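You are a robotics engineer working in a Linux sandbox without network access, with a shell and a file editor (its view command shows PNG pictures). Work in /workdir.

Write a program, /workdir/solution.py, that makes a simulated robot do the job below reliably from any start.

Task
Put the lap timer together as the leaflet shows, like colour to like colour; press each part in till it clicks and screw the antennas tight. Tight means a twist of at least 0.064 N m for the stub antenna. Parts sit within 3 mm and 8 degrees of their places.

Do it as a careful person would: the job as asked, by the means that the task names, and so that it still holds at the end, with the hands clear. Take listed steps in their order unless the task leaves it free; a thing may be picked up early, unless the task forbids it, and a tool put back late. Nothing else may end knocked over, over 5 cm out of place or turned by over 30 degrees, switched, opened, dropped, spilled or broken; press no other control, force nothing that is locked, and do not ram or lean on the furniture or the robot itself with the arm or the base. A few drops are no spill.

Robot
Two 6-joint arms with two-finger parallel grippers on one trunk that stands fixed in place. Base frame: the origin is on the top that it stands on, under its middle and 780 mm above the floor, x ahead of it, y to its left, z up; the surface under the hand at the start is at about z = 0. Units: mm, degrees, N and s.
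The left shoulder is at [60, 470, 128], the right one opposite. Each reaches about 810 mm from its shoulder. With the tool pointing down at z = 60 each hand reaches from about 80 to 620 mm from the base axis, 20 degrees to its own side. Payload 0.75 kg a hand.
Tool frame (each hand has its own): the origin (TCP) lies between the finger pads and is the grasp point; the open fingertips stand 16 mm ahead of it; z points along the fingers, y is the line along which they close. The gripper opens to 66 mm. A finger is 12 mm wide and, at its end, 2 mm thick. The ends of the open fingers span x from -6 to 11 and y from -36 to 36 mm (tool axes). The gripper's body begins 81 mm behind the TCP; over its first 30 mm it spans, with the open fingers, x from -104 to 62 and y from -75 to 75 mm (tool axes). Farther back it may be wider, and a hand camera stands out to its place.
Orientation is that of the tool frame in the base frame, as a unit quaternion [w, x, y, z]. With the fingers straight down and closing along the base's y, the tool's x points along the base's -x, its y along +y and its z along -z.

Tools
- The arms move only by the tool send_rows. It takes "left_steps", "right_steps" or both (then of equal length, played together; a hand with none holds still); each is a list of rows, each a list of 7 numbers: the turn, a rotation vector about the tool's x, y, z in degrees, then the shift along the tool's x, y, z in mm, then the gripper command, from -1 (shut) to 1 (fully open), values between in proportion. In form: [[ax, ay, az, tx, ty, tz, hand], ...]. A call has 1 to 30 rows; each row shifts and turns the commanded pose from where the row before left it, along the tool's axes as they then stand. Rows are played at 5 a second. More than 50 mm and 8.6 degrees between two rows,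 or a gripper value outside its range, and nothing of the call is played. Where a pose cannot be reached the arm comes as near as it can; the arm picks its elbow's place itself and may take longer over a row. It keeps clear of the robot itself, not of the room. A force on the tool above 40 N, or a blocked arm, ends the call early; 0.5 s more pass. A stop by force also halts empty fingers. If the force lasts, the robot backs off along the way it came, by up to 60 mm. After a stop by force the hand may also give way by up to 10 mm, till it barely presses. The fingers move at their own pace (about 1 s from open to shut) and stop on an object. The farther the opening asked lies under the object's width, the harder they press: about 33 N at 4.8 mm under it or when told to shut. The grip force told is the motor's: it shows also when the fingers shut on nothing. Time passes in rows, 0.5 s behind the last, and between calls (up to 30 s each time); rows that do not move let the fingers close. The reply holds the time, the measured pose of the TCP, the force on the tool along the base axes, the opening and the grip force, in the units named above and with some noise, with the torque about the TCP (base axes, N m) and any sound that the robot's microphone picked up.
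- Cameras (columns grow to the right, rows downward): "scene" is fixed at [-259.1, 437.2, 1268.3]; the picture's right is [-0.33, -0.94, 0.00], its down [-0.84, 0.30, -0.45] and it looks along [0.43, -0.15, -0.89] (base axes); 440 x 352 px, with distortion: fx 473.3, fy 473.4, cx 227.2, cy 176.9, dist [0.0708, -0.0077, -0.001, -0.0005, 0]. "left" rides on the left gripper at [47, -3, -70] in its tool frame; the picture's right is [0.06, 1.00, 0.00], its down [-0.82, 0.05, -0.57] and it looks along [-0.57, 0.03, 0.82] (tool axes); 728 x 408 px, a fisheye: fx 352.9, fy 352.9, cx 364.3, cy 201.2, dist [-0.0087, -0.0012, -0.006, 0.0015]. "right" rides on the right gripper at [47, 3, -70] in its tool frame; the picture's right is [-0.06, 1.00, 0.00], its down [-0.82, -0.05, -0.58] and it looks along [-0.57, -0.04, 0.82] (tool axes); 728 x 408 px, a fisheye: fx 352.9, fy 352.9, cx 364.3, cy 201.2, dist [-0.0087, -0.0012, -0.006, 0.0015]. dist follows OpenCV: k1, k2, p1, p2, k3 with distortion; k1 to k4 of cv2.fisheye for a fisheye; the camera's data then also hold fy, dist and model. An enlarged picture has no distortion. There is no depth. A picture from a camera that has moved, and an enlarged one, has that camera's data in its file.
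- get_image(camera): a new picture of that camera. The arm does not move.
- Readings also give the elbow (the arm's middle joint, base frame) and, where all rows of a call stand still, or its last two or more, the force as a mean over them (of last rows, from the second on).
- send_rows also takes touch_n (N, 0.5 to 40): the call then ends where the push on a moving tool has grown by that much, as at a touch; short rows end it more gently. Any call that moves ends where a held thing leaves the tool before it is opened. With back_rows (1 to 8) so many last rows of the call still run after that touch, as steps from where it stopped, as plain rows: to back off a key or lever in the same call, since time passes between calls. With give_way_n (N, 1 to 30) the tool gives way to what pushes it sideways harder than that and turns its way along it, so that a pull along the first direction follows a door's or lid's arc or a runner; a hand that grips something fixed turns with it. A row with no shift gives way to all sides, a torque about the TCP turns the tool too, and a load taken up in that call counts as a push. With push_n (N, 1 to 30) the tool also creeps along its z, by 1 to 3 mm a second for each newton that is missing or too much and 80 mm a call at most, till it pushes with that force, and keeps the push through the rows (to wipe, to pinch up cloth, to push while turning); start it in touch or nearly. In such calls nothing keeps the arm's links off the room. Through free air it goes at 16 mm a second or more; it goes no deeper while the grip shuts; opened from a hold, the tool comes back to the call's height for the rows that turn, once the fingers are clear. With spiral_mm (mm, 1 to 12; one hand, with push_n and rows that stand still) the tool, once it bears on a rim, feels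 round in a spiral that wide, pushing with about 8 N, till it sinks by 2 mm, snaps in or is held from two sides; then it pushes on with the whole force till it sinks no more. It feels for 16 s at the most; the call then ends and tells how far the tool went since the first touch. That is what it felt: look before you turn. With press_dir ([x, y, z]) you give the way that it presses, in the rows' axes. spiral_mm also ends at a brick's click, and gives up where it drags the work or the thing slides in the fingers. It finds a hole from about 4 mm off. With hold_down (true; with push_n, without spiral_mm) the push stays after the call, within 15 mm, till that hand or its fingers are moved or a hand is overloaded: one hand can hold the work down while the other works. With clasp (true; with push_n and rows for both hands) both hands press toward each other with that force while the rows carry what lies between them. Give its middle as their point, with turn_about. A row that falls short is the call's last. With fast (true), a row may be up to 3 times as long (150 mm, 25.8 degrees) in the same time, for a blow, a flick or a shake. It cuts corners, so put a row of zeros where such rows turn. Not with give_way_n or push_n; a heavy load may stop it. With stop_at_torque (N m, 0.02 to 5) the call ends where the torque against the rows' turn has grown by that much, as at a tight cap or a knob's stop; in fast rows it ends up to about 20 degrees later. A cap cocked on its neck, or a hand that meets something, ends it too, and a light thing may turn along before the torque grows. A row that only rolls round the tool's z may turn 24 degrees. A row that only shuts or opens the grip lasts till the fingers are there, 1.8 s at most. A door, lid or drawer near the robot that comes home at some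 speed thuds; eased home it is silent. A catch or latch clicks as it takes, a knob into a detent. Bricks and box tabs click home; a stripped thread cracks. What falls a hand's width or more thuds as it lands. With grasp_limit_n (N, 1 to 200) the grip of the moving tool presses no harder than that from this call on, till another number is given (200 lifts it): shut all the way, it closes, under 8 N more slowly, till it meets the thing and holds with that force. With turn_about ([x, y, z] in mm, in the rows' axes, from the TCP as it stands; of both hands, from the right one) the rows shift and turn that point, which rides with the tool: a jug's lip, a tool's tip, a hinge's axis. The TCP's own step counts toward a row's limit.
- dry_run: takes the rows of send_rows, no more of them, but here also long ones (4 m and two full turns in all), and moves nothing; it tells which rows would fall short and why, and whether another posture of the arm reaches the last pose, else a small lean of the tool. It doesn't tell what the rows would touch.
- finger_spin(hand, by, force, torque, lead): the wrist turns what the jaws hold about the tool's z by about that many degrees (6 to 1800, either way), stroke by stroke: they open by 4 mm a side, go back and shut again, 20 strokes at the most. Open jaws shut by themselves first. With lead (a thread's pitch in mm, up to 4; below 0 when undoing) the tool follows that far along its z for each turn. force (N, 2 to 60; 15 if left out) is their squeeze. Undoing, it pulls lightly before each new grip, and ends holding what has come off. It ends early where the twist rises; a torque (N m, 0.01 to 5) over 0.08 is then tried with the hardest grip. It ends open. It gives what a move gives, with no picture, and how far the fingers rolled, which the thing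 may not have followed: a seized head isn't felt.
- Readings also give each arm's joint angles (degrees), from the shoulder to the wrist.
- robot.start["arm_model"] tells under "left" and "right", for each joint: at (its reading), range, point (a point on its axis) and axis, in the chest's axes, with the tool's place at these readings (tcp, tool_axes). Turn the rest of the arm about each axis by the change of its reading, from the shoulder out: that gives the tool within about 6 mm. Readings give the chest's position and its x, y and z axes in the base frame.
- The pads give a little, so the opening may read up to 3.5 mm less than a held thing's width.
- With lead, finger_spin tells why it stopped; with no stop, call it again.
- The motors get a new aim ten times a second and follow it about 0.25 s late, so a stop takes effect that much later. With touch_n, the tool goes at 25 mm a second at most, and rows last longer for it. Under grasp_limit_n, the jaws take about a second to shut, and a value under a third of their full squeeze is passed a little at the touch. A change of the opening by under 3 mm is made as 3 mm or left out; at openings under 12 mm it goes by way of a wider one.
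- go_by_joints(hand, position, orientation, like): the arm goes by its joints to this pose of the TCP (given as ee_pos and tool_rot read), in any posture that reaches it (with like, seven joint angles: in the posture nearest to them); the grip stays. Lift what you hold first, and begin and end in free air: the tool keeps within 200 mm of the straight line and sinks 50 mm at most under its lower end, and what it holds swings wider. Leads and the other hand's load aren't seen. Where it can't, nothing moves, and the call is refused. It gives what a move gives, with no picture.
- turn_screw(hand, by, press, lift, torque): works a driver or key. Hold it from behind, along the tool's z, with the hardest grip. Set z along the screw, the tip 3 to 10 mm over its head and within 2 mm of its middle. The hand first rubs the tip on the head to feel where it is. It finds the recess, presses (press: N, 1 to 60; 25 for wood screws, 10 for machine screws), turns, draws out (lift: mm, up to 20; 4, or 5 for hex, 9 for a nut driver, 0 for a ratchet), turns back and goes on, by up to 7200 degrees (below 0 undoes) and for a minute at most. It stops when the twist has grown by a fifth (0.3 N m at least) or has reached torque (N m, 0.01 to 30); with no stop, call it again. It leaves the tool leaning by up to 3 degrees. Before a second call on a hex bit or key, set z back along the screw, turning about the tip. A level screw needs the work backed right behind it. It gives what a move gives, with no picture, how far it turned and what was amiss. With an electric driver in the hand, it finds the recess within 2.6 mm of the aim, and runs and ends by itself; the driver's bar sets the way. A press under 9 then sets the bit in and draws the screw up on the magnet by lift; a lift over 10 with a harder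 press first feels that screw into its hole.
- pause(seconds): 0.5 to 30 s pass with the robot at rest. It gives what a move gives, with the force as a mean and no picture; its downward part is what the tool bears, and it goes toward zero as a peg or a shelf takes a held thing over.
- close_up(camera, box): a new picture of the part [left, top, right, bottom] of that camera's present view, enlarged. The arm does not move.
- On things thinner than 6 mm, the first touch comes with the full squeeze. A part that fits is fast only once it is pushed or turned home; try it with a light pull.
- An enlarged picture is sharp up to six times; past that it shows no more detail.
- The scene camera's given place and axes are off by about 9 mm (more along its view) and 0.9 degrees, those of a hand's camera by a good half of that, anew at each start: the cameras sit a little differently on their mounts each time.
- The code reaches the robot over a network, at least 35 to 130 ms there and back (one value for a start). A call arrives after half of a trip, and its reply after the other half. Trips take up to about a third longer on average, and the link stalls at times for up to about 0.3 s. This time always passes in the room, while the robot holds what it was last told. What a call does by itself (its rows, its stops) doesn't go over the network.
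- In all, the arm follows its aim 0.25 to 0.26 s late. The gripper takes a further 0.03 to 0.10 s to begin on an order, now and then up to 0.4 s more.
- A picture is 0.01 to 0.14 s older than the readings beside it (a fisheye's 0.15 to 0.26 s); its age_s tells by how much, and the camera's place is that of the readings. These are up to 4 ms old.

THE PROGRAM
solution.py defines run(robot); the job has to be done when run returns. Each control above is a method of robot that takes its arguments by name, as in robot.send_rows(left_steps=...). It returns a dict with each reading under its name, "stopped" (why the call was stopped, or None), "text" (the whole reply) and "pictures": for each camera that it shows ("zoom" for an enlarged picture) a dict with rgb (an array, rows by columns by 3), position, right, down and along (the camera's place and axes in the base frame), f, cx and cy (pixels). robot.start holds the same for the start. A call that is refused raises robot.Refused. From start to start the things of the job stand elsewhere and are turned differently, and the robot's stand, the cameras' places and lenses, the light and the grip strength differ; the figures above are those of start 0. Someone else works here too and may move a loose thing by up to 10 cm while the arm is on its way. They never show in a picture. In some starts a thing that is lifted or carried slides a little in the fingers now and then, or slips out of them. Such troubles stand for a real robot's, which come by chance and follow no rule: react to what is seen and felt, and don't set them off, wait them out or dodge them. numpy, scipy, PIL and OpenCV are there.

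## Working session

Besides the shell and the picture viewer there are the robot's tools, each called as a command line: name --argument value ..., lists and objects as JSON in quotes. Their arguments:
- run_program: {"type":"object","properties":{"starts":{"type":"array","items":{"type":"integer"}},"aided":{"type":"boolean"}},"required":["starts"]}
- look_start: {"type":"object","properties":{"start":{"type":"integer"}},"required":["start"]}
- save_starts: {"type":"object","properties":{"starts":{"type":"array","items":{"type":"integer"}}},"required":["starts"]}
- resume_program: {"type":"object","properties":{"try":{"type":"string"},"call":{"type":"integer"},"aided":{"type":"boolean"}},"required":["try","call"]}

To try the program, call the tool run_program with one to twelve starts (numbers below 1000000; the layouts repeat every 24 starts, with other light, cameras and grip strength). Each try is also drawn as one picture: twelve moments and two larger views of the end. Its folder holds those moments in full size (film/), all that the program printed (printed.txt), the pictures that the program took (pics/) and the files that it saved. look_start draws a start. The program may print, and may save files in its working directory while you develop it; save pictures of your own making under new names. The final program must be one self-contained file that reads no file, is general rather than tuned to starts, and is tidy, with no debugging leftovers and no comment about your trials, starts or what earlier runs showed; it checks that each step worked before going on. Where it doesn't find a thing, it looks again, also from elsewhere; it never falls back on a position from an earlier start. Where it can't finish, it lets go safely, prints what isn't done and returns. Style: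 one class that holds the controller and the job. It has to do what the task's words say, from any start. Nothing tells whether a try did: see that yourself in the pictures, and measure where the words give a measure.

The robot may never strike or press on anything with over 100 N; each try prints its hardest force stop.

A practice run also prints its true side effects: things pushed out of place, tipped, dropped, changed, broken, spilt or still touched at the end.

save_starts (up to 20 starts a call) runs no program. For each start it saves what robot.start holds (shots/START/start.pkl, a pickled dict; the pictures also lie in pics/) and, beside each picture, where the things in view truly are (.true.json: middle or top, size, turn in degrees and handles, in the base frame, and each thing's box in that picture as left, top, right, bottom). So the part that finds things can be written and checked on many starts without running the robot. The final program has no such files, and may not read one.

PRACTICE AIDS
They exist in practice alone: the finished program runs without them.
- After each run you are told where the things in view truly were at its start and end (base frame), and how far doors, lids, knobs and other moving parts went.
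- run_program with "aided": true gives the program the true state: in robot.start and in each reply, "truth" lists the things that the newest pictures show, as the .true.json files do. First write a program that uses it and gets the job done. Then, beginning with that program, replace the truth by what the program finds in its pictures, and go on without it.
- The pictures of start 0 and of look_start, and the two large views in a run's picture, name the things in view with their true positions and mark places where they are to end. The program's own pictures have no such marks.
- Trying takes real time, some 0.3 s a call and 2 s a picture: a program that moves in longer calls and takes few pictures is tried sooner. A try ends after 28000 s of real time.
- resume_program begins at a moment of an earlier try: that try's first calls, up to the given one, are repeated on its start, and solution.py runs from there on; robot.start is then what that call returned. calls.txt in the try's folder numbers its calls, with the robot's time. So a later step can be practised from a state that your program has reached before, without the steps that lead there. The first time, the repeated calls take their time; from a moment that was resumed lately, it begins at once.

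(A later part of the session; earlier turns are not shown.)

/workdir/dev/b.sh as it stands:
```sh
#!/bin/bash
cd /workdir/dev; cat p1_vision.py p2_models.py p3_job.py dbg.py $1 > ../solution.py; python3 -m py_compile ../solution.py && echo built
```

```bash
cd /workdir/dev && sed -n 1,344p p1_vision.py
```

```text
"""Puts the lap timer together with the left arm, guided by its hand camera.

Every thing is described by a few convex solids. Their outlines are fitted to the edges in the hand camera's
pictures, which gives the fingers, the part and its place in one and the same picture, whatever the arm's own errors.
"""
from functools import lru_cache
from itertools import product
from types import SimpleNamespace

import cv2
import numpy as np
from numpy.linalg import inv, norm
from scipy.spatial import ConvexHull
from scipy.spatial.transform import Rotation

COLOURS = dict(red=(165, 40, 38), yellow=(195, 155, 35), green=(50, 130, 60), blue=(42, 72, 150),
               white=(190, 185, 180), grey=(105, 105, 106), board=(36, 48, 38), black=(30, 28, 27),
               hole=(22, 20, 18), gold=(165, 125, 50), wood=(140, 116, 88), rack=(122, 94, 58),
               silver=(165, 152, 138), pcb=(36, 92, 54), purple=(112, 55, 150), orange=(175, 72, 28),
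               cream=(160, 152, 142), brass=(85, 62, 25), vent=(8, 8, 8))
OPPONENT = np.array([[0.35, 0.35, 0.35], [0.71, -0.71, 0.0], [0.41, 0.41, -0.82]], np.float32)
NEAR, WIDE = [174, 0, 554, 380], [64, 0, 664, 408]
DOWN = np.diag([-1.0, 1.0, -1.0, 1.0])
UP = np.array([0.0, 0.0, 1.0])


# Geometry

def frame(position=(0, 0, 0), turn=(0, 0, 0)):
    """A 4 x 4 pose from a position and a rotation vector in degrees or a rotation matrix."""
    pose = np.eye(4)
    turn = np.asarray(turn, float)
    pose[:3, :3] = turn if turn.ndim == 2 else Rotation.from_rotvec(turn, degrees=True).as_matrix()
    pose[:3, 3] = position
    return pose


def twist(pose):
    """Position and rotation vector (degrees) of a pose, as six numbers."""
    return np.r_[pose[:3, 3], Rotation.from_matrix(pose[:3, :3]).as_rotvec(degrees=True)]


def apply(pose, points):
    return np.asarray(points, float) @ pose[:3, :3].T + pose[:3, 3]


def unit(vectors):
    return vectors / (norm(vectors, axis=-1, keepdims=True) + 1e-12)


def angle(first, second):
    return np.degrees(np.arccos(np.clip((unit(first) * unit(second)).sum(-1), -1, 1)))


def wrap(degrees):
    return (degrees + 180) % 360 - 180


def spin(degrees):
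    return frame(turn=(0, 0, degrees))


def lifted(pose, height):
    return frame((0, 0, height)) @ pose


def backed(pose, distance):
    return pose @ frame((0, 0, -distance))


def gap(goal, pose):
    """The shift and the turn, in base axes, from one pose to another."""
    return np.r_[goal[:3, 3] - pose[:3, 3], twist(goal @ inv(pose))[3:]]


def shifted(pose, change):
    """A pose after a shift and a turn about its own origin, both in base axes."""
    return frame(pose[:3, 3] + change[:3], (frame(turn=change[3:]) @ pose)[:3, :3])


def leaning(pose):
    """A pose, and the same leant to each side, as a part leans in a loose hole."""
    sides = [apply(spin(yaw), (1, 0, 0)) for yaw in range(0, 360, 30)]
    return [pose] + [shifted(pose, np.r_[0, 0, 0, lean * side]) for lean, pitch in ((11, 2), (22, 1)) for side in sides[::pitch]]


def plumb(axis):
    """The shortest turn, as a rotation vector in degrees, from straight up to an axis."""
    return unit(np.cross(UP, axis)) * angle(UP, axis)


def heading(pose):
    """The turn about the vertical that is left when a pose's z is set upright."""
    return twist(frame(turn=-plumb(pose[:3, 2])) @ pose)[5]


def leeway(pose, pivot, deviations):
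    """Covariance, in a pose's own axes, of shifts along and turns about the axes of a pivot pose."""
    pivot = inv(pose) @ pivot
    axes = pivot[:3, :3]
    lever = np.block([[axes, np.radians(np.cross(pivot[:3, 3], axes.T)).T], [np.zeros((3, 3)), axes]]) * deviations
    return lever @ lever.T


def block(x, y, size_x, size_y, bottom, top, corner=0.0, bevel=0.0):
    """Corner points of an upright box with rounded corners and a bevelled top."""
    angles = np.radians([0, 30, 60, 90] if corner > 2 else [0, 90] if corner else [45])
    levels = [(bottom, 0), (top - bevel, 0), (top, bevel)] if bevel else [(bottom, 0), (top, 0)]
    return np.array([(x + i * (size_x / 2 - corner - inset + corner * np.cos(a)),
                      y + j * (size_y / 2 - corner - inset + corner * np.sin(a)), z)
                     for z, inset in levels for i in (-1, 1) for j in (-1, 1) for a in angles])


def lathe(x, y, profile, sides=24):
    """Points of an upright round body, from (radius, height) pairs."""
    angles = np.arange(sides) * 2 * np.pi / sides
    return np.array([(x + r * np.cos(a), y + r * np.sin(a), z) for r, z in profile for a in angles])


def moved(solids, pose):
    return [(apply(pose, points), colour, weight) for points, colour, weight in solids]


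def shape(solids):
    """Edges and planes of convex solids, each given as (points, colour, weight of its outline in a fit)."""
    ends, normals, owner, planes, first, count = [], [], [], [], [], 0
    for index, (points, _, _) in enumerate(solids):
        hull = ConvexHull(points)
        faces = hull.equations
        for face, (corners, neighbours) in enumerate(zip(hull.simplices, hull.neighbors)):
            for k, other in enumerate(neighbours):
                if other > face and faces[face, :3] @ faces[other, :3] < 0.9999:
                    ends.append((count + corners[k - 1], count + corners[k - 2]))
                    normals.append((faces[face, :3], faces[other, :3]))
                    owner.append(index)
        first.append(len(planes))
        planes.extend(np.unique(faces.round(5), axis=0))
        count += len(points)
    return SimpleNamespace(solids=solids, points=np.vstack([s[0] for s in solids]), ends=np.array(ends),
                           normals=np.array(normals), owner=np.array(owner), planes=np.array(planes, np.float32),
                           first=np.array(first), colours=np.array([COLOURS[s[1]] for s in solids], float),
                           weights=np.array([s[2] for s in solids], float))


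def skin(model):
    """Points along a model's edges and, wider apart, on its faces."""
    def thinned(points, pitch):
        return points[np.unique((points / pitch).round(), axis=0, return_index=True)[1]]

    edges = [np.linspace(a, b, 2 + int(norm(b - a) / 9)) for a, b in model.points[model.ends]]
    faces = [np.linspace(np.linspace(a, b, 14), np.linspace(a, c, 14), 14).reshape(-1, 3)
             for points, _, _ in model.solids for a, b, c in points[ConvexHull(points).simplices]]
    return np.vstack([thinned(np.vstack(edges), 2), thinned(np.vstack(faces), 14)])


def cast(model, pose, rays):
    """Distance to the first solid along each camera ray, and which solid that is."""
    back = inv(pose)
    slope = (rays @ back[:3, :3].T).astype(np.float32) @ model.planes[:, :3].T
    slope[np.abs(slope) < 1e-9] = 1e-9
    depth = -(model.planes[:, :3] @ back[:3, 3] + model.planes[:, 3]).astype(np.float32) / slope
    enter = np.maximum.reduceat(np.where(slope < 0, depth, -1e9), model.first, axis=1)
    leave = np.minimum.reduceat(np.where(slope > 0, depth, 1e9), model.first, axis=1)
    enter = np.where((enter < leave) & (enter > 0), enter, np.inf)
    return enter.min(1), enter.argmin(1)


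# Pictures

def camera_pose(picture):
    axes = Rotation.from_matrix(np.array([picture[k] for k in ("right", "down", "along")]).T).as_matrix()
    return frame(picture["position"], axes)


def white_balance(rgb):
    """The gain for each colour channel that gives the desk, the warmer of the bright areas, its usual colour."""
    pixels = rgb.reshape(-1, 3).astype(float)
    pixels = pixels[pixels.sum(1) > 0.7 * np.percentile(pixels.sum(1), 70)]
    warmth = np.clip((pixels[:, 0] - pixels[:, 2]) / pixels.sum(1) * 700 + 50, 0, 255).astype(np.uint8)
    return COLOURS["wood"] / np.median(pixels[warmth > cv2.threshold(warmth, 0, 1, cv2.THRESH_OTSU)[0]], axis=0)


def make_view(picture, gain):
    """An undistorted picture, ready for fitting."""
    rgb = cv2.GaussianBlur((picture["rgb"] * gain).astype(np.float32), (0, 0), 0.8)
    return SimpleNamespace(tones=rgb @ OPPONENT.T, hsv=cv2.cvtColor(rgb, cv2.COLOR_RGB2HSV), f=picture["f"],
                           centre=np.array([picture["cx"], picture["cy"]]), size=np.array(rgb.shape[1::-1]))


def project(view, points):
    return points[..., :2] / np.maximum(points[..., 2:], 1.0) * view.f + view.centre


def rays_of(view, pixels):
    flat = (np.asarray(pixels, float) - view.centre) / view.f
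    return unit(np.concatenate([flat, np.ones_like(flat[..., :1])], -1))


def sample(image, pixels, border=cv2.BORDER_REPLICATE):
    pixels = pixels.astype(np.float32)
    return cv2.remap(image, pixels[..., 0], pixels[..., 1], cv2.INTER_LINEAR, borderMode=border)


def blobs(view, colour):
    """Middles and areas, in pixels, of the patches of a colour. Black is taken with and without its grey sheen."""
    hue, saturation, value = cv2.split(view.hsv)
    if colour == "black":
        masks, way = [value < 52, (value < 52) | (value < 85) & (saturation < 0.27)], cv2.MORPH_OPEN
    else:
        wanted = cv2.cvtColor(np.float32([[COLOURS[colour]]]), cv2.COLOR_RGB2HSV)[0, 0, 0]
        width, least = (11, 0.58) if wanted < 70 else (26, 0.3)
        masks, way = [(np.abs(wrap(hue - wanted)) < width) & (saturation > least) & (value > 55)], cv2.MORPH_CLOSE
    patches = []
    for mask in masks:
        _, _, stats, middles = cv2.connectedComponentsWithStats(cv2.morphologyEx(mask.astype(np.uint8), way, np.ones((5, 5))))
        patches += [(middle, area) for middle, area in zip(middles[1:], stats[1:, cv2.CC_STAT_AREA])
                    if all(norm(middle - other) > 3 for other, _ in patches)]
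    return patches


def paleness(view):
    """A picture that is 1 on paper and paint, -1 on wood and 0 on anything dark."""
    _, saturation, value = cv2.split(view.hsv)
    return np.clip((0.27 - saturation) * 15, -1, 1) * (value > 60)


def outline(view, model, pose, others, count=500):
    """Visible points of a model's outlines, with their direction and the change of colour across them."""
    eye = inv(pose)[:3, 3]
    a, b = model.points[model.ends[:, 0]], model.points[model.ends[:, 1]]
    facing = np.einsum("eki,ei->ek", model.normals, eye - a) > 0
    pa, pb = apply(pose, a), apply(pose, b)
    ua, ub = project(view, pa), project(view, pb)
    keep = (facing[:, 0] != facing[:, 1]) & (model.weights[model.owner] > 0) & (pa[:, 2] > 15) & (pb[:, 2] > 15)
    keep &= (np.maximum(ua, ub) > 0).all(1) & (np.minimum(ua, ub) < view.size).all(1)
    length = np.where(keep, np.minimum(norm(ub - ua, axis=1), 800), 0)
    total = np.cumsum(length)
    marks = np.arange(1.0, total[-1], max(2.0, total[-1] / (2 * count)))
    edge = np.searchsorted(total, marks)
    part = ((total[edge] - marks) / length[edge])[:, None]
    points = a[edge] * (1 - part) + b[edge] * part
    pixels = project(view, apply(pose, points))
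    out = unit(ub - ua)[edge] @ np.array([[0, 1], [-1, 0]])
    towards = project(view, apply(pose, points + 0.1 * model.normals[edge].sum(1))) - pixels
    out *= np.sign((out * towards).sum(1))[:, None]
    inside = ((pixels > 3) & (pixels < view.size - 4)).all(1)
    edge, points, pixels, out = (v[inside] for v in (edge, points, pixels, out))
    rays = rays_of(view, np.vstack([pixels - 1.2 * out, pixels + 2.0 * out]))
    depth, solid = cast(model, pose, rays)
    colour = np.where(np.isfinite(depth)[:, None], model.colours[solid], COLOURS["wood"])
    own = np.where(np.isfinite(depth), solid, -1)
    for other, other_pose in others:
        other_depth, other_solid = cast(other, other_pose, rays)
        nearer = other_depth < depth
        depth[nearer], colour[nearer], own[nearer] = other_depth[nearer], other.colours[other_solid[nearer]], -1
    n, solid = len(edge), model.owner[edge]
    step = (colour[n:] - colour[:n]) @ OPPONENT.T
    seen = (own[:n] == solid) & (norm(step, axis=1) > 18) & (depth[n:] > norm(points - eye, axis=1) - 2.5)
    return SimpleNamespace(points=points[seen], out=out[seen], step=step[seen], solid=solid[seen], edge=edge[seen],
                           weight=model.weights[solid[seen]], light=(colour[n:] + colour[:n])[seen] @ OPPONENT[0] / 2)


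def response(change, step):
    """How well changes of colour agree with the expected steps: about 1 for a full match."""
    size = norm(step, axis=1)[:, None]
    along = np.einsum("nki,ni->nk", change, step) / size
    aside = np.sqrt(np.maximum((change ** 2).sum(2) - along ** 2, 0))
    return (along - 0.5 * aside) / (0.45 * size)


def match(view, marks, pixels, span):
    """For each outline point, the offset to the best edge within span pixels, and its strength."""
    offsets = np.arange(-span - 3, span + 4)
    profile = sample(view.tones, pixels[:, None] + offsets[:, None] * marks.out[:, None])
    shade = np.clip(marks.light / (profile[..., 0].mean(1) + 1), 1, 2)
    strength = shade[:, None] * response(profile[:, 4:] - profile[:, :-4], marks.step)
    left, mid, right = strength[:, :-2], strength[:, 1:-1], strength[:, 2:]
    peaks = np.where((mid >= left) & (mid > right), np.clip(mid, 0, 1.5), 0)
    best = (np.sqrt(peaks) * np.exp(-0.5 * (offsets[3:-3] / span) ** 2)).argmax(1)
    rows = np.arange(len(best))
    left, mid, right, peak = (v[rows, best] for v in (left, mid, right, peaks))
    fine = np.clip(0.5 * (left - right) / np.minimum(left - 2 * mid + right, -1e-6), -0.5, 0.5)
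    return offsets[3:-3][best] + fine, np.clip((peak - 0.15) / 0.35, 0, 1)


def best_shift(view, marks, pixels, span):
    """The shift in the picture that lays an outline best on the picture's edges."""
    stride = max(1, len(pixels) // 200)
    pixels, out, step = pixels[::stride], marks.out[::stride], marks.step[::stride]
    pitch = max(2.0, span / 20)
    line = np.arange(-span, span + 1, pitch)
    shifts = np.stack(np.meshgrid(line, line), -1).reshape(-1, 2)
    soft = cv2.GaussianBlur(view.tones, (0, 0), 0.5 * pitch)
    spots = pixels[:, None] + shifts
    change = sample(soft, spots + pitch * out[:, None]) - sample(soft, spots - pitch * out[:, None])
    score = marks.weight[::stride] @ np.clip(response(change, step), 0, 1)
    return shifts[(score * (1 - 0.1 * (shifts ** 2).sum(1) / span ** 2)).argmax()]


def slopes(view, pose, points):
    """Pixel motion of model points for a shift (mm) and a turn (degrees) in the model's own axes."""
    seen = apply(pose, points)
    lens = np.zeros((len(points), 2, 3))
    lens[:, 0, 0] = lens[:, 1, 1] = view.f / seen[:, 2]
    lens[:, :, 2] = -view.f * seen[:, :2] / seen[:, 2:] ** 2
    lens = lens @ pose[:3, :3]
    return np.concatenate([lens, np.radians(np.cross(points[:, None], lens))], 2)


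def fit(view, model, guess, spread, others=(), search=0, spans=(12, 8, 5, 3, 3, 3)):
    """Fit a model's pose in the camera to the picture's edges.

    spread is the covariance of the guess in the model's own axes, others are (model, pose) pairs that hide it or
    lie behind it, and search is how many pixels the guess may be off. The score is the matched share of the outline.
    """
    prior, pose = inv(spread), guess
    for turn, span in enumerate(((search,) if search else ()) + tuple(spans)):
        if turn < 3 or turn == len(spans) - 2:
            marks = outline(view, model, pose, others)
        if len(marks.points) < 15:
            return SimpleNamespace(pose=guess, score=0.0, count=0)
        pixels = project(view, apply(pose, marks.points))
        if search and turn == 0:
            offset = marks.out @ best_shift(view, marks, pixels, span)
            strength, span = np.ones(len(offset)), 1e3
        else:
            offset, strength = match(view, marks, pixels, span)
        goal = (pixels * marks.out).sum(1) + offset
        for _ in range(3):
            miss = goal - (project(view, apply(pose, marks.points)) * marks.out).sum(1)
            rows = np.einsum("ni,nij->nj", marks.out, slopes(view, pose, marks.points))
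            noise = 1.5 + 0.5 * min(span, 12)
            weight = marks.weight * strength / (1 + (miss / (0.3 * span)) ** 2) / noise ** 2
            change = np.linalg.solve(rows.T @ (rows * weight[:, None]) + prior,
                                     rows.T @ (weight * miss) - prior @ twist(inv(guess) @ pose))
            pose = pose @ frame(change[:3], change[3:])
    close = np.abs(miss) < 1 + 0.2 * view.f / apply(pose, marks.points)[:, 2]
    score = np.average(strength * close, weights=marks.weight)
    return SimpleNamespace(pose=pose, score=score, count=len(miss))


def merit(found):
    """Ranks fits of one thing: a good match counts, and so does a long visible outline."""
    return found.score * found.count ** 0.5
```

```bash
cd /workdir/dev && ./b.sh x2.py && cat x2.py brief.sh l.sh
```

```text
built
def run(robot):
    j=D(robot); j.go(j.run)
#!/bin/bash
# brief.sh DIR: one line per part
awk '/^=====/{printf "\n%s %s %s %s:",$2,$3,$4,$5} /peck from/{gsub(/.*from/,""); gsub(/#.*/,""); gsub(/ +/," "); printf " P%s",$0; pk=1; next} pk&&/held/{h=$2; gsub(/.*miss/,""); gsub(/ +/," "); printf "->%s(%s)",$0,h; pk=0} /SLID/{printf " SLID"} /snap/{printf " snap"} /FAILED/{printf " F"} /    seat/{gsub(/ +/," "); printf "%s",$0} /TROUBLE/{printf " %s",$0} /stroke/{n=$0; sub(/.*\) /,"",n); sub(/ w .*/,"",n); sub(/ False/,"",n); sub(/ True/,"T",n); printf " %s",n} /SET DOWN/{printf " SETDOWN"} /Traceback/{printf " CRASH"} /limit|blocked|leant|left the tool|slip|thud|crack/{printf " [%s]",substr($0,4,90)}' $1/dbg.txt; echo
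#!/bin/bash
grep -v '^  File\|^ *[a-z~]*\^\|~~\|^Traceback\|^    \(try\|return\|self\|raise\|if \|o=\|t=\|say\|turn\)' /workdir/runs/$1*/dbg.txt | tr -s ' ' | sed 's/\[ /[/g; s/ \]/]/g' | cut -c1-${2:-170}
```

run_program --starts '[136,137,138,139,140,141,142,143,144,145,146,147]'

```text
start 136: the program ran to its end; ended at 1000 s after 642 calls; force stops 0; side effects: none; picture: runs/059_start136/film.png
truly, at the start (base frame, mm): red receiver card middle [182.0, 57.0, 24.0], turned -89.0 degrees; yellow receiver card middle [180.0, 149.0, 24.0], turned -89.0 degrees; green receiver card middle [183.0, 11.0, 24.0], turned -89.0 degrees; blue receiver card middle [181.0, 103.0, 24.0], turned -89.0 degrees; processor card middle [226.0, 123.0, 24.0], turned -89.0 degrees; round beeper middle [501.0, 73.0, 11.0], turned 114.0 degrees; purple cell middle [400.0, 153.0, 9.0], turned -101.0 degrees; purple cell middle [168.0, 212.0, 9.0], turned -167.0 degrees; timer hood middle [295.0, 548.0, 32.0], turned 81.0 degrees; stub antenna middle [340.0, 152.0, 39.0], turned -89.0 degrees; stub antenna middle [341.0, 106.0, 39.0], turned -89.0 degrees; stub antenna middle [342.0, 60.0, 39.0], turned -89.0 degrees; stub antenna middle [343.0, 14.0, 39.0], turned -89.0 degrees; timer base middle [297.0, 290.0, 18.0], turned -90.0 degrees; timer parts rack middle [260.0, 81.0, 10.0], turned -89.0 degrees; timer leaflet middle [561.0, 336.0, 133.0], turned -82.0 degrees
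truly, at the end (base frame, mm): red receiver card middle [306.0, 354.0, 32.0], turned -89.0 degrees; yellow receiver card middle [307.0, 316.0, 32.0], turned -89.0 degrees; green receiver card middle [308.0, 278.0, 31.0], turned -87.0 degrees; blue receiver card middle [310.0, 240.0, 31.0], turned -88.0 degrees; processor card middle [273.0, 323.0, 31.0], turned -88.0 degrees; purple cell middle [240.0, 256.0, 23.0], turned -88.0 degrees; purple cell middle [237.0, 334.0, 23.0], turned -88.0 degrees; timer hood middle [273.0, 296.0, 43.0], turned 92.0 degrees; stub antenna middle [350.0, 365.0, 63.0], turned -67.0 degrees; stub antenna middle [351.0, 321.0, 63.0], turned -119.0 degrees; stub antenna middle [353.0, 277.0, 63.0], turned -134.0 degrees; stub antenna middle [354.0, 233.0, 63.0], turned -145.0 degrees; spare motor middle [311.0, -453.0, 20.0], turned -35.0 degrees; spare motor middle [305.0, -497.0, 20.0], turned -110.0 degrees; flight battery middle [367.0, -350.0, 19.0], turned -90.0 degrees; timer leaflet middle [561.0, 336.0, 133.0], turned -82.0 degrees
The lap timer is put together.

start 137: the program ran to its end; ended at 978 s after 680 calls; force stops 0; side effects: none; picture: runs/059_start137/film.png
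truly, at the start (base frame, mm): red receiver card middle [193.0, 42.0, 24.0], turned -90.0 degrees; yellow receiver card middle [193.0, 134.0, 24.0], turned -90.0 degrees; green receiver card middle [193.0, -4.0, 24.0], turned -90.0 degrees; blue receiver card middle [193.0, 88.0, 24.0], turned -90.0 degrees; processor card middle [238.0, 107.0, 24.0], turned -90.0 degrees; round beeper middle [240.0, 15.0, 16.0], turned -90.0 degrees; purple cell middle [270.0, 138.0, 22.0], turned -87.0 degrees; purple cell middle [410.0, 0.0, 9.0], turned -157.0 degrees; timer hood middle [273.0, 477.0, 32.0], turned 7.0 degrees; stub antenna middle [353.0, 134.0, 39.0], turned -90.0 degrees; stub antenna middle [353.0, 88.0, 39.0], turned -90.0 degrees; stub antenna middle [353.0, 42.0, 39.0], turned -90.0 degrees; stub antenna middle [353.0, -4.0, 39.0], turned -90.0 degrees; charger start key middle [501.0, -473.0, 42.0], slid to -0.0 (shut 0.0, open 2.0); charger mode dial middle [509.0, -534.0, 49.0], turned to 0.0 degrees (shut 0.0, open 270.0); charging tile middle [409.0, -498.0, 3.0], turned -90.0 degrees
truly, at the end (base frame, mm): red receiver card middle [303.0, 360.0, 31.0], turned -89.0 degrees; yellow receiver card middle [304.0, 322.0, 31.0], turned -89.0 degrees; green receiver card middle [303.0, 284.0, 32.0], turned -89.0 degrees; blue receiver card middle [304.0, 246.0, 32.0], turned -89.0 degrees; processor card middle [269.0, 330.0, 31.0], turned -90.0 degrees; round beeper middle [272.0, 252.0, 23.0], turned -65.0 degrees; purple cell middle [233.0, 342.0, 23.0], turned -89.0 degrees; purple cell middle [234.0, 264.0, 23.0], turned -90.0 degrees; timer hood middle [268.0, 303.0, 43.0], turned -90.0 degrees; stub antenna middle [347.0, 369.0, 63.0],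 turned -71.0 degrees; stub antenna middle [347.0, 325.0, 63.0], turned -101.0 degrees; stub antenna middle [347.0, 281.0, 63.0], turned -138.0 degrees; stub antenna middle [348.0, 237.0, 63.0], turned -103.0 degrees; spare motor middle [312.0, -453.0, 20.0], turned -35.0 degrees; spare motor middle [305.0, -497.0, 20.0], turned -110.0 degrees; flight battery middle [367.0, -350.0, 19.0], turned -90.0 degrees
truly, parts that move: charger start key slides from 0 (shut) to 2 (open) mm: -0 at the start, -0 to -0 on the way, -0 at the end; charger mode dial turns from 0 (shut) to 270 (open) degrees: 0 at the start, 0 to 0 on the way, 0 at the end
The lap timer is put together.

start 138: the program ran to its end; ended at 1031 s after 648 calls; force stops 0; side effects: none; picture: runs/059_start138/film.png
truly, at the start (base frame, mm): red receiver card middle [164.0, 45.0, 24.0], turned -91.0 degrees; yellow receiver card middle [166.0, 137.0, 24.0], turned -91.0 degrees; green receiver card middle [164.0, -1.0, 24.0], turned -91.0 degrees; blue receiver card middle [165.0, 91.0, 24.0], turned -91.0 degrees; processor card middle [211.0, 109.0, 24.0], turned -91.0 degrees; round beeper middle [410.0, 228.0, 11.0], turned 167.0 degrees; purple cell middle [149.0, 267.0, 9.0], turned 40.0 degrees; purple cell middle [309.0, -53.0, 9.0], turned 174.0 degrees; timer hood middle [298.0, 511.0, 32.0], turned -51.0 degrees; stub antenna middle [326.0, 134.0, 39.0], turned -91.0 degrees; stub antenna middle [325.0, 88.0, 39.0], turned -91.0 degrees; stub antenna middle [324.0, 42.0, 39.0], turned -91.0 degrees; stub antenna middle [324.0, -4.0, 39.0], turned -91.0 degrees; timer parts rack middle [243.0, 67.0, 10.0], turned -91.0 degrees; timer base middle [297.0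, 290.0, 18.0], turned -90.0 degrees; flight battery middle [367.0, -250.0, 19.0], turned -90.0 degrees
truly, at the end (base frame, mm): red receiver card middle [310.0, 352.0, 32.0], turned -91.0 degrees; yellow receiver card middle [310.0, 314.0, 32.0], turned -90.0 degrees; green receiver card middle [310.0, 276.0, 31.0], turned -90.0 degrees; blue receiver card middle [310.0, 238.0, 32.0], turned -90.0 degrees; processor card middle [275.0, 322.0, 31.0], turned -90.0 degrees; purple cell middle [240.0, 334.0, 23.0], turned -90.0 degrees; purple cell middle [240.0, 256.0, 23.0], turned -91.0 degrees; timer hood middle [275.0, 295.0, 43.0], turned -90.0 degrees; stub antenna middle [354.0, 361.0, 63.0], turned -85.0 degrees; stub antenna middle [354.0, 317.0, 63.0], turned -130.0 degrees; stub antenna middle [354.0, 273.0, 63.0], turned -90.0 degrees; stub antenna middle [354.0, 229.0, 63.0], turned -152.0 degrees; spare motor middle [311.0, -453.0, 20.0], turned -35.0 degrees; spare motor middle [305.0, -497.0, 20.0], turned -110.0 degrees; flight battery middle [367.0, -350.0, 19.0], turned -90.0 degrees; teal battery's plug middle [367.0, -392.0, 5.0], turned -90.0 degrees
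Trouble: the cell slipped out of the fingers.
The lap timer is put together.

start 139: the program ran to its end; ended at 999 s after 678 calls; force stops 0; side effects: none; picture: runs/059_start139/film.png
truly, at the start (base frame, mm): red receiver card middle [243.0, 42.0, 24.0], turned -90.0 degrees; yellow receiver card middle [243.0, 134.0, 24.0], turned -90.0 degrees; green receiver card middle [243.0, -4.0, 24.0], turned -90.0 degrees; blue receiver card middle [243.0, 88.0, 24.0], turned -90.0 degrees; processor card middle [289.0, 107.0, 24.0], turned -90.0 degrees; round beeper middle [470.0, 43.0, 11.0], turned -174.0 degrees; purple cell middle [194.0, 119.0, 9.0], turned -103.0 degrees; purple cell middle [459.0, 167.0, 9.0], turned 98.0 degrees; timer hood middle [355.0, 489.0, 32.0], turned 148.0 degrees; stub antenna middle [403.0, 134.0, 39.0], turned -90.0 degrees; stub antenna middle [403.0, 88.0, 39.0], turned -90.0 degrees; stub antenna middle [403.0, 42.0, 39.0], turned -90.0 degrees; stub antenna middle [403.0, -4.0, 39.0], turned -90.0 degrees; timer parts rack middle [322.0, 65.0, 10.0], turned -90.0 degrees; timer leaflet middle [611.0, 299.0, 133.0], turned -93.0 degrees; timer base middle [347.0, 290.0, 18.0], turned -90.0 degrees
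truly, at the end (base frame, mm): red receiver card middle [360.0, 352.0, 31.0], turned -89.0 degrees; yellow receiver card middle [360.0, 314.0, 31.0], turned -90.0 degrees; green receiver card middle [360.0, 276.0, 31.0], turned -90.0 degrees; blue receiver card middle [360.0, 238.0, 31.0], turned -90.0 degrees; processor card middle [326.0, 321.0, 31.0], turned -90.0 degrees; round beeper middle [328.0, 243.0, 23.0], turned -176.0 degrees; purple cell middle [290.0, 255.0, 23.0], turned -90.0 degrees; purple cell middle [290.0, 333.0, 23.0], turned -90.0 degrees; timer hood middle [325.0, 294.0, 43.0], turned 90.0 degrees; stub antenna middle [404.0, 361.0, 63.0], turned -60.0 degrees; stub antenna middle [404.0, 317.0, 63.0], turned -82.0 degrees; stub antenna middle [404.0, 273.0, 63.0], turned -105.0 degrees; stub antenna middle [404.0, 229.0, 63.0], turned -83.0 degrees; spare motor middle [361.0, -453.0, 20.0], turned -35.0 degrees; spare motor middle [355.0, -497.0, 20.0], turned -110.0 degrees; spare arm middle [289.0, -505.0, 5.0], turned -90.0 degrees
The lap timer is put together.

start 140: the program ran to its end; ended at 1038 s after 664 calls; force stops 0; side effects: none; picture: runs/059_start140/film.png
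truly, at the start (base frame, mm): red receiver card middle [154.0, 67.0, 24.0], turned -89.0 degrees; yellow receiver card middle [153.0, 159.0, 24.0], turned -89.0 degrees; green receiver card middle [155.0, 21.0, 24.0], turned -89.0 degrees; blue receiver card middle [154.0, 113.0, 24.0], turned -89.0 degrees; processor card middle [199.0, 132.0, 24.0], turned -89.0 degrees; round beeper middle [526.0, 30.0, 11.0], turned 121.0 degrees; purple cell middle [253.0, 139.0, 22.0], turned -89.0 degrees; purple cell middle [255.0, 43.0, 22.0], turned -89.0 degrees; timer hood middle [317.0, 504.0, 32.0], turned -148.0 degrees; stub antenna middle [313.0, 161.0, 39.0], turned -89.0 degrees; stub antenna middle [314.0, 115.0, 39.0], turned -89.0 degrees; stub antenna middle [314.0, 69.0, 39.0], turned -89.0 degrees; stub antenna middle [315.0, 23.0, 39.0], turned -89.0 degrees; charger start key middle [501.0, -473.0, 42.0], slid to -0.0 (shut 0.0, open 2.0); charger mode dial middle [509.0, -534.0, 49.0], turned to 0.0 degrees (shut 0.0, open 270.0); charging tile middle [409.0, -498.0, 3.0], turned -90.0 degrees
truly, at the end (base frame, mm): red receiver card middle [307.0, 353.0, 32.0], turned -88.0 degrees; yellow receiver card middle [309.0, 315.0, 32.0], turned -88.0 degrees; green receiver card middle [311.0, 278.0, 31.0], turned -87.0 degrees; blue receiver card middle [313.0, 240.0, 32.0], turned -87.0 degrees; processor card middle [274.0, 322.0, 31.0], turned -87.0 degrees; purple cell middle [242.0, 254.0, 23.0], turned -87.0 degrees; purple cell middle [238.0, 332.0, 23.0], turned -87.0 degrees; timer hood middle [275.0, 295.0, 43.0], turned 93.0 degrees; stub antenna middle [350.0, 365.0, 63.0], turned -86.0 degrees; stub antenna middle [353.0, 321.0, 63.0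], turned -82.0 degrees; stub antenna middle [355.0, 277.0, 63.0], turned -134.0 degrees; stub antenna middle [357.0, 233.0, 63.0], turned -79.0 degrees; spare motor middle [312.0, -453.0, 20.0], turned -35.0 degrees; spare motor middle [305.0, -497.0, 20.0], turned -110.0 degrees; flight battery middle [367.0, -350.0, 19.0], turned -90.0 degrees; teal battery's plug middle [367.0, -392.0, 5.0], turned -90.0 degrees
truly, parts that move: charger start key slides from 0 (shut) to 2 (open) mm: -0 at the start, -0 to -0 on the way, -0 at the end; charger mode dial turns from 0 (shut) to 270 (open) degrees: 0 at the start, 0 to 0 on the way, 0 at the end
The lap timer is put together.

start 141: the program ran to its end; ended at 976 s after 661 calls; force stops 0; side effects: none; picture: runs/059_start141/film.png
truly, at the start (base frame, mm): red receiver card middle [208.0, 49.0, 24.0], turned -87.0 degrees; yellow receiver card middle [203.0, 141.0, 24.0], turned -87.0 degrees; green receiver card middle [211.0, 3.0, 24.0], turned -87.0 degrees; blue receiver card middle [206.0, 95.0, 24.0], turned -87.0 degrees; processor card middle [250.0, 116.0, 24.0], turned -87.0 degrees; round beeper middle [154.0, 234.0, 11.0], turned 70.0 degrees; purple cell middle [442.0, 24.0, 9.0], turned -99.0 degrees; purple cell middle [156.0, 94.0, 9.0], turned -91.0 degrees; timer hood middle [298.0, 543.0, 32.0], turned -76.0 degrees; stub antenna middle [363.0, 149.0, 39.0], turned -87.0 degrees; stub antenna middle [365.0, 103.0, 39.0], turned -87.0 degrees; stub antenna middle [368.0, 58.0, 39.0], turned -87.0 degrees; stub antenna middle [370.0, 12.0, 39.0], turned -87.0 degrees; timer parts rack middle [285.0, 76.0, 10.0], turned -87.0 degrees; timer leaflet middle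 [575.0, 314.0, 133.0], turned -74.0 degrees; timer base middle [297.0, 290.0, 18.0], turned -90.0 degrees
truly, at the end (base frame, mm): red receiver card middle [310.0, 360.0, 31.0], turned -92.0 degrees; yellow receiver card middle [308.0, 322.0, 31.0], turned -93.0 degrees; green receiver card middle [307.0, 283.0, 32.0], turned -92.0 degrees; blue receiver card middle [305.0, 246.0, 32.0], turned -92.0 degrees; processor card middle [275.0, 331.0, 31.0], turned -92.0 degrees; round beeper middle [273.0, 253.0, 23.0], turned 96.0 degrees; purple cell middle [239.0, 345.0, 23.0], turned -92.0 degrees; purple cell middle [236.0, 267.0, 23.0], turned -92.0 degrees; timer hood middle [272.0, 304.0, 43.0], turned -92.0 degrees; stub antenna middle [354.0, 367.0, 63.0], turned -60.0 degrees; stub antenna middle [352.0, 323.0, 63.0], turned -107.0 degrees; stub antenna middle [350.0, 279.0, 63.0], turned -135.0 degrees; stub antenna middle [348.0, 235.0, 63.0], turned -93.0 degrees; spare motor middle [311.0, -453.0, 20.0], turned -35.0 degrees; spare motor middle [305.0, -497.0, 20.0], turned -110.0 degrees; flight battery middle [367.0, -350.0, 19.0], turned -90.0 degrees
Trouble: the cell is not where it was.
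The lap timer is put together.

start 142: the program ran to its end; ended at 1050 s after 721 calls; force stops 0; side effects: none; picture: runs/059_start142/film.png
truly, at the start (base frame, mm): red receiver card middle [261.0, 65.0, 24.0], turned -92.0 degrees; yellow receiver card middle [264.0, 157.0, 24.0], turned -92.0 degrees; green receiver card middle [259.0, 19.0, 24.0], turned -92.0 degrees; blue receiver card middle [262.0, 111.0, 24.0], turned -92.0 degrees; processor card middle [309.0, 128.0, 24.0], turned -92.0 degrees; round beeper middle [564.0, 86.0, 11.0], turned -19.0 degrees; purple cell middle [335.0, 413.0, 9.0], turned -33.0 degrees; purple cell middle [199.0, 109.0, 9.0], turned 79.0 degrees; timer hood middle [325.0, 532.0, 32.0], turned -179.0 degrees; stub antenna middle [424.0, 150.0, 39.0], turned -92.0 degrees; stub antenna middle [422.0, 104.0, 39.0], turned -92.0 degrees; stub antenna middle [420.0, 58.0, 39.0], turned -92.0 degrees; stub antenna middle [418.0, 12.0, 39.0], turned -92.0 degrees; spare motor middle [355.0, -497.0, 20.0], turned -110.0 degrees; spare motor middle [362.0, -453.0, 20.0], turned -35.0 degrees; spare motor middle [357.0, -540.0, 20.0], turned -90.0 degrees
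truly, at the end (base frame, mm): red receiver card middle [363.0, 352.0, 31.0], turned -94.0 degrees; yellow receiver card middle [360.0, 314.0, 31.0], turned -94.0 degrees; green receiver card middle [358.0, 276.0, 31.0], turned -94.0 degrees; blue receiver card middle [356.0, 238.0, 32.0], turned -93.0 degrees; processor card middle [326.0, 324.0, 31.0], turned -94.0 degrees; purple cell middle [292.0, 339.0, 23.0], turned -94.0 degrees; purple cell middle [287.0, 261.0, 23.0], turned -94.0 degrees; timer hood middle [324.0, 297.0, 43.0], turned 86.0 degrees; stub antenna middle [407.0, 358.0, 63.0], turned -78.0 degrees; stub antenna middle [404.0, 314.0, 63.0], turned -92.0 degrees; stub antenna middle [402.0, 270.0, 63.0], turned -94.0 degrees; stub antenna middle [399.0, 227.0, 63.0], turned -119.0 degrees; spare motor middle [362.0, -453.0, 20.0], turned -35.0 degrees; spare motor middle [355.0, -497.0, 20.0], turned -110.0 degrees; spare arm middle [289.0, -505.0, 5.0], turned -90.0 degrees; spare arm middle [317.0, -505.0, 5.0], turned -90.0 degrees
The lap timer is put together.

start 143: the program ran to its end; ended at 1091 s after 669 calls; force stops 1, the hardest at 46 N; side effects: none; picture: runs/059_start143/film.png
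truly, at the start (base frame, mm): red receiver card middle [152.0, 47.0, 24.0], turned -86.0 degrees; yellow receiver card middle [146.0, 138.0, 24.0], turned -86.0 degrees; green receiver card middle [155.0, 1.0, 24.0], turned -86.0 degrees; blue receiver card middle [149.0, 93.0, 24.0], turned -86.0 degrees; processor card middle [193.0, 115.0, 24.0], turned -86.0 degrees; round beeper middle [201.0, 23.0, 16.0], turned -86.0 degrees; purple cell middle [266.0, 22.0, 22.0], turned -36.0 degrees; purple cell middle [402.0, 139.0, 9.0], turned 79.0 degrees; timer hood middle [310.0, 500.0, 32.0], turned 92.0 degrees; stub antenna middle [306.0, 149.0, 39.0], turned -86.0 degrees; stub antenna middle [309.0, 103.0, 39.0], turned -86.0 degrees; stub antenna middle [312.0, 58.0, 39.0], turned -86.0 degrees; stub antenna middle [315.0, 12.0, 39.0], turned -86.0 degrees; timer parts rack middle [229.0, 75.0, 10.0], turned -86.0 degrees; timer base middle [297.0, 290.0, 18.0], turned -90.0 degrees; flight battery middle [367.0, -250.0, 19.0], turned -90.0 degrees
truly, at the end (base frame, mm): red receiver card middle [303.0, 357.0, 32.0], turned -89.0 degrees; yellow receiver card middle [305.0, 319.0, 32.0], turned -87.0 degrees; green receiver card middle [306.0, 281.0, 32.0], turned -87.0 degrees; blue receiver card middle [308.0, 243.0, 32.0], turned -88.0 degrees; processor card middle [270.0, 325.0, 31.0], turned -88.0 degrees; round beeper middle [276.0, 248.0, 23.0], turned -53.0 degrees; purple cell middle [237.0, 258.0, 23.0], turned -88.0 degrees; purple cell middle [234.0, 336.0, 23.0], turned -88.0 degrees; timer hood middle [270.0, 299.0, 43.0], turned 93.0 degrees; stub antenna middle [346.0, 368.0, 63.0], turned -73.0 degrees; stub antenna middle [348.0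, 324.0, 63.0], turned -97.0 degrees; stub antenna middle [350.0, 280.0, 63.0], turned -82.0 degrees; stub antenna middle [352.0, 236.0, 63.0], turned -130.0 degrees; spare motor middle [311.0, -453.0, 20.0], turned -35.0 degrees; spare motor middle [305.0, -497.0, 20.0], turned -110.0 degrees; flight battery middle [367.0, -350.0, 19.0], turned -90.0 degrees
The lap timer is put together.

start 144: the program ran to its end; ended at 1292 s after 828 calls; force stops 1, the hardest at 45 N; side effects: none; picture: runs/059_start144/film.png
truly, at the start (base frame, mm): red receiver card middle [207.0, 48.0, 24.0], turned -91.0 degrees; yellow receiver card middle [209.0, 140.0, 24.0], turned -91.0 degrees; green receiver card middle [206.0, 2.0, 24.0], turned -91.0 degrees; blue receiver card middle [208.0, 94.0, 24.0], turned -91.0 degrees; processor card middle [254.0, 112.0, 24.0], turned -91.0 degrees; round beeper middle [148.0, -3.0, 11.0], turned 21.0 degrees; purple cell middle [345.0, 155.0, 22.0], turned 111.0 degrees; purple cell middle [166.0, 174.0, 9.0], turned -117.0 degrees; timer hood middle [314.0, 584.0, 32.0], turned 0.0 degrees; stub antenna middle [369.0, 137.0, 39.0], turned -91.0 degrees; stub antenna middle [368.0, 91.0, 39.0], turned -91.0 degrees; stub antenna middle [367.0, 45.0, 39.0], turned -91.0 degrees; stub antenna middle [366.0, -1.0, 39.0], turned -91.0 degrees; timer parts rack middle [286.0, 69.0, 10.0], turned -91.0 degrees; timer leaflet middle [509.0, 181.0, 133.0], turned -89.0 degrees; timer base middle [297.0, 290.0, 18.0], turned -90.0 degrees
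truly, at the end (base frame, mm): red receiver card middle [302.0, 348.0, 32.0], turned -89.0 degrees; yellow receiver card middle [304.0, 310.0, 32.0], turned -88.0 degrees; green receiver card middle [306.0, 272.0, 32.0], turned -87.0 degrees; blue receiver card middle [308.0, 234.0, 32.0], turned -86.0 degrees; processor card middle [269.0, 316.0, 31.0], turned -87.0 degrees; purple cell middle [233.0, 326.0, 23.0], turned -87.0 degrees; purple cell middle [237.0, 248.0, 23.0], turned -87.0 degrees; timer hood middle [270.0, 289.0, 43.0], turned -87.0 degrees; stub antenna middle [345.0, 359.0, 63.0], turned -66.0 degrees; stub antenna middle [347.0, 315.0, 63.0], turned -96.0 degrees; stub antenna middle [350.0, 272.0, 63.0], turned -82.0 degrees; stub antenna middle [352.0, 228.0, 63.0], turned -130.0 degrees; spare motor middle [311.0, -453.0, 20.0], turned -35.0 degrees; spare motor middle [305.0, -497.0, 20.0], turned -110.0 degrees; flight battery middle [367.0, -350.0, 19.0], turned -90.0 degrees; teal battery's plug middle [367.0, -392.0, 5.0], turned -90.0 degrees
Trouble: the hood did not go into its place.
Trouble: the hood sticks in the mouth of its seat.
Trouble: the hood did not go into its place.
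The lap timer is put together.

start 145: the program ran to its end; ended at 1087 s after 689 calls; force stops 1, the hardest at 40 N; side effects: none; picture: runs/059_start145/film.png
truly, at the start (base frame, mm): red receiver card middle [158.0, 64.0, 24.0], turned -92.0 degrees; yellow receiver card middle [160.0, 156.0, 24.0], turned -92.0 degrees; green receiver card middle [156.0, 18.0, 24.0], turned -92.0 degrees; blue receiver card middle [159.0, 110.0, 24.0], turned -92.0 degrees; processor card middle [205.0, 128.0, 24.0], turned -92.0 degrees; round beeper middle [158.0, -29.0, 11.0], turned -13.0 degrees; purple cell middle [446.0, 24.0, 9.0], turned -39.0 degrees; purple cell middle [263.0, 93.0, 22.0], turned -169.0 degrees; timer hood middle [249.0, 506.0, 32.0], turned -93.0 degrees; stub antenna middle [320.0, 152.0, 39.0], turned -92.0 degrees; stub antenna middle [319.0, 106.0, 39.0], turned -92.0 degrees; stub antenna middle [318.0, 60.0, 39.0], turned -92.0 degrees; stub antenna middle [316.0, 14.0, 39.0], turned -92.0 degrees; timer parts rack middle [237.0, 85.0, 10.0], turned -92.0 degrees; timer base middle [297.0, 290.0, 18.0], turned -90.0 degrees; flight battery middle [367.0, -250.0, 19.0], turned -90.0 degrees
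truly, at the end (base frame, mm): red receiver card middle [303.0, 360.0, 32.0], turned -91.0 degrees; yellow receiver card middle [303.0, 322.0, 32.0], turned -90.0 degrees; green receiver card middle [302.0, 284.0, 32.0], turned -90.0 degrees; blue receiver card middle [303.0, 246.0, 32.0], turned -90.0 degrees; processor card middle [269.0, 330.0, 31.0], turned -90.0 degrees; round beeper middle [271.0, 252.0, 23.0], turned -13.0 degrees; purple cell middle [233.0, 264.0, 23.0], turned -90.0 degrees; purple cell middle [233.0, 342.0, 23.0], turned -91.0 degrees; timer hood middle [268.0, 303.0, 43.0], turned -90.0 degrees; stub antenna middle [347.0, 369.0, 63.0], turned -60.0 degrees; stub antenna middle [347.0, 325.0, 63.0], turned -99.0 degrees; stub antenna middle [347.0, 281.0, 63.0], turned -138.0 degrees; stub antenna middle [346.0, 237.0, 63.0], turned -129.0 degrees; spare motor middle [311.0, -453.0, 20.0], turned -35.0 degrees; spare motor middle [305.0, -497.0, 20.0], turned -110.0 degrees; flight battery middle [367.0, -350.0, 19.0], turned -90.0 degrees
Trouble: the cell is not where it was.
Trouble: the hood sticks in the mouth of its seat.
The lap timer is put together.

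start 146: the program ran to its end; ended at 1069 s after 715 calls; force stops 0; side effects: none; picture: runs/059_start146/film.png
truly, at the start (base frame, mm): red receiver card middle [184.0, 59.0, 24.0], turned -96.0 degrees; yellow receiver card middle [193.0, 151.0, 24.0], turned -96.0 degrees; green receiver card middle [179.0, 14.0, 24.0], turned -96.0 degrees; blue receiver card middle [188.0, 105.0, 24.0], turned -96.0 degrees; processor card middle [235.0, 120.0, 24.0], turned -96.0 degrees; round beeper middle [228.0, 28.0, 16.0], turned -96.0 degrees; purple cell middle [428.0, 7.0, 9.0], turned -37.0 degrees; purple cell middle [281.0, 25.0, 22.0], turned -96.0 degrees; timer hood middle [272.0, 541.0, 32.0], turned 7.0 degrees; stub antenna middle [352.0, 135.0, 39.0], turned -96.0 degrees; stub antenna middle [347.0, 89.0, 39.0], turned -96.0 degrees; stub antenna middle [343.0, 44.0, 39.0], turned -96.0 degrees; stub antenna middle [338.0, -2.0, 39.0], turned -96.0 degrees; timer leaflet middle [529.0, 360.0, 133.0], turned -93.0 degrees; timer parts rack middle [264.0, 75.0, 10.0], turned -96.0 degrees; timer base middle [297.0, 290.0, 18.0], turned -90.0 degrees
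truly, at the end (base frame, mm): processor card middle [276.0, 321.0, 31.0], turned -89.0 degrees; round beeper middle [279.0, 243.0, 23.0], turned -66.0 degrees; purple cell middle [241.0, 254.0, 23.0], turned -90.0 degrees; purple cell middle [240.0, 332.0, 23.0], turned -89.0 degrees; timer hood middle [276.0, 294.0, 43.0], turned -89.0 degrees; stub antenna middle [354.0, 361.0, 63.0], turned -79.0 degrees; stub antenna middle [354.0, 317.0, 63.0], turned -104.0 degrees; stub antenna middle [355.0, 273.0, 63.0], turned -104.0 degrees; stub antenna middle [355.0, 229.0, 63.0], turned -89.0 degrees; timer leaflet middle [529.0, 360.0, 133.0], turned -93.0 degrees; spare motor middle [311.0, -453.0, 20.0], turned -35.0 degrees; flight battery middle [367.0, -350.0, 19.0], turned -90.0 degrees; spare motor middle [305.0, -497.0, 20.0], turned -110.0 degrees; teal battery's plug middle [367.0, -392.0, 5.0], turned -90.0 degrees; spare parts tray middle [277.0, -505.0, 9.0], turned -90.0 degrees; spare arm middle [267.0, -505.0, 5.0], turned -90.0 degrees
Trouble: the green card slipped out of the fingers.
Trouble: the hand did not get to the green card.
The lap timer is put together.

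start 147: the program ran to its end; ended at 1061 s after 712 calls; force stops 0; side effects: none; picture: runs/059_start147/film.png
truly, at the start (base frame, mm): red receiver card middle [193.0, 42.0, 24.0], turned -90.0 degrees; yellow receiver card middle [193.0, 134.0, 24.0], turned -90.0 degrees; green receiver card middle [193.0, -4.0, 24.0], turned -90.0 degrees; blue receiver card middle [193.0, 88.0, 24.0], turned -90.0 degrees; processor card middle [239.0, 107.0, 24.0], turned -90.0 degrees; round beeper middle [173.0, 225.0, 11.0], turned -142.0 degrees; purple cell middle [436.0, 25.0, 9.0], turned 46.0 degrees; purple cell middle [149.0, 311.0, 9.0], turned -76.0 degrees; timer hood middle [327.0, 484.0, 32.0], turned -167.0 degrees; stub antenna middle [353.0, 134.0, 39.0], turned -90.0 degrees; stub antenna middle [353.0, 88.0, 39.0], turned -90.0 degrees; stub antenna middle [353.0, 42.0, 39.0], turned -90.0 degrees; stub antenna middle [353.0, -4.0, 39.0], turned -90.0 degrees; timer base middle [297.0, 290.0, 18.0], turned -90.0 degrees; timer parts rack middle [272.0, 65.0, 10.0], turned -90.0 degrees; timer leaflet middle [560.0, 374.0, 133.0], turned -94.0 degrees
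truly, at the end (base frame, mm): red receiver card middle [304.0, 358.0, 32.0], turned -88.0 degrees; yellow receiver card middle [305.0, 320.0, 31.0], turned -87.0 degrees; green receiver card middle [307.0, 282.0, 32.0], turned -87.0 degrees; blue receiver card middle [309.0, 244.0, 31.0], turned -87.0 degrees; processor card middle [270.0, 326.0, 31.0], turned -87.0 degrees; round beeper middle [277.0, 249.0, 23.0], turned -111.0 degrees; purple cell middle [234.0, 337.0, 23.0], turned -88.0 degrees; purple cell middle [238.0, 259.0, 23.0], turned -87.0 degrees; timer hood middle [271.0, 299.0, 43.0], turned 93.0 degrees; stub antenna middle [347.0, 369.0, 63.0], turned -80.0 degrees; stub antenna middle [349.0, 325.0, 63.0], turned -133.0 degrees; stub antenna middle [351.0, 281.0, 63.0], turned -80.0 degrees; stub antenna middle [354.0, 237.0, 63.0], turned -134.0 degrees; spare motor middle [311.0, -453.0, 20.0], turned -35.0 degrees; timer leaflet middle [560.0, 374.0, 133.0], turned -94.0 degrees; flight battery middle [367.0, -350.0, 19.0], turned -90.0 degrees
Trouble: the cell slipped out of the fingers.
The lap timer is put together.
```

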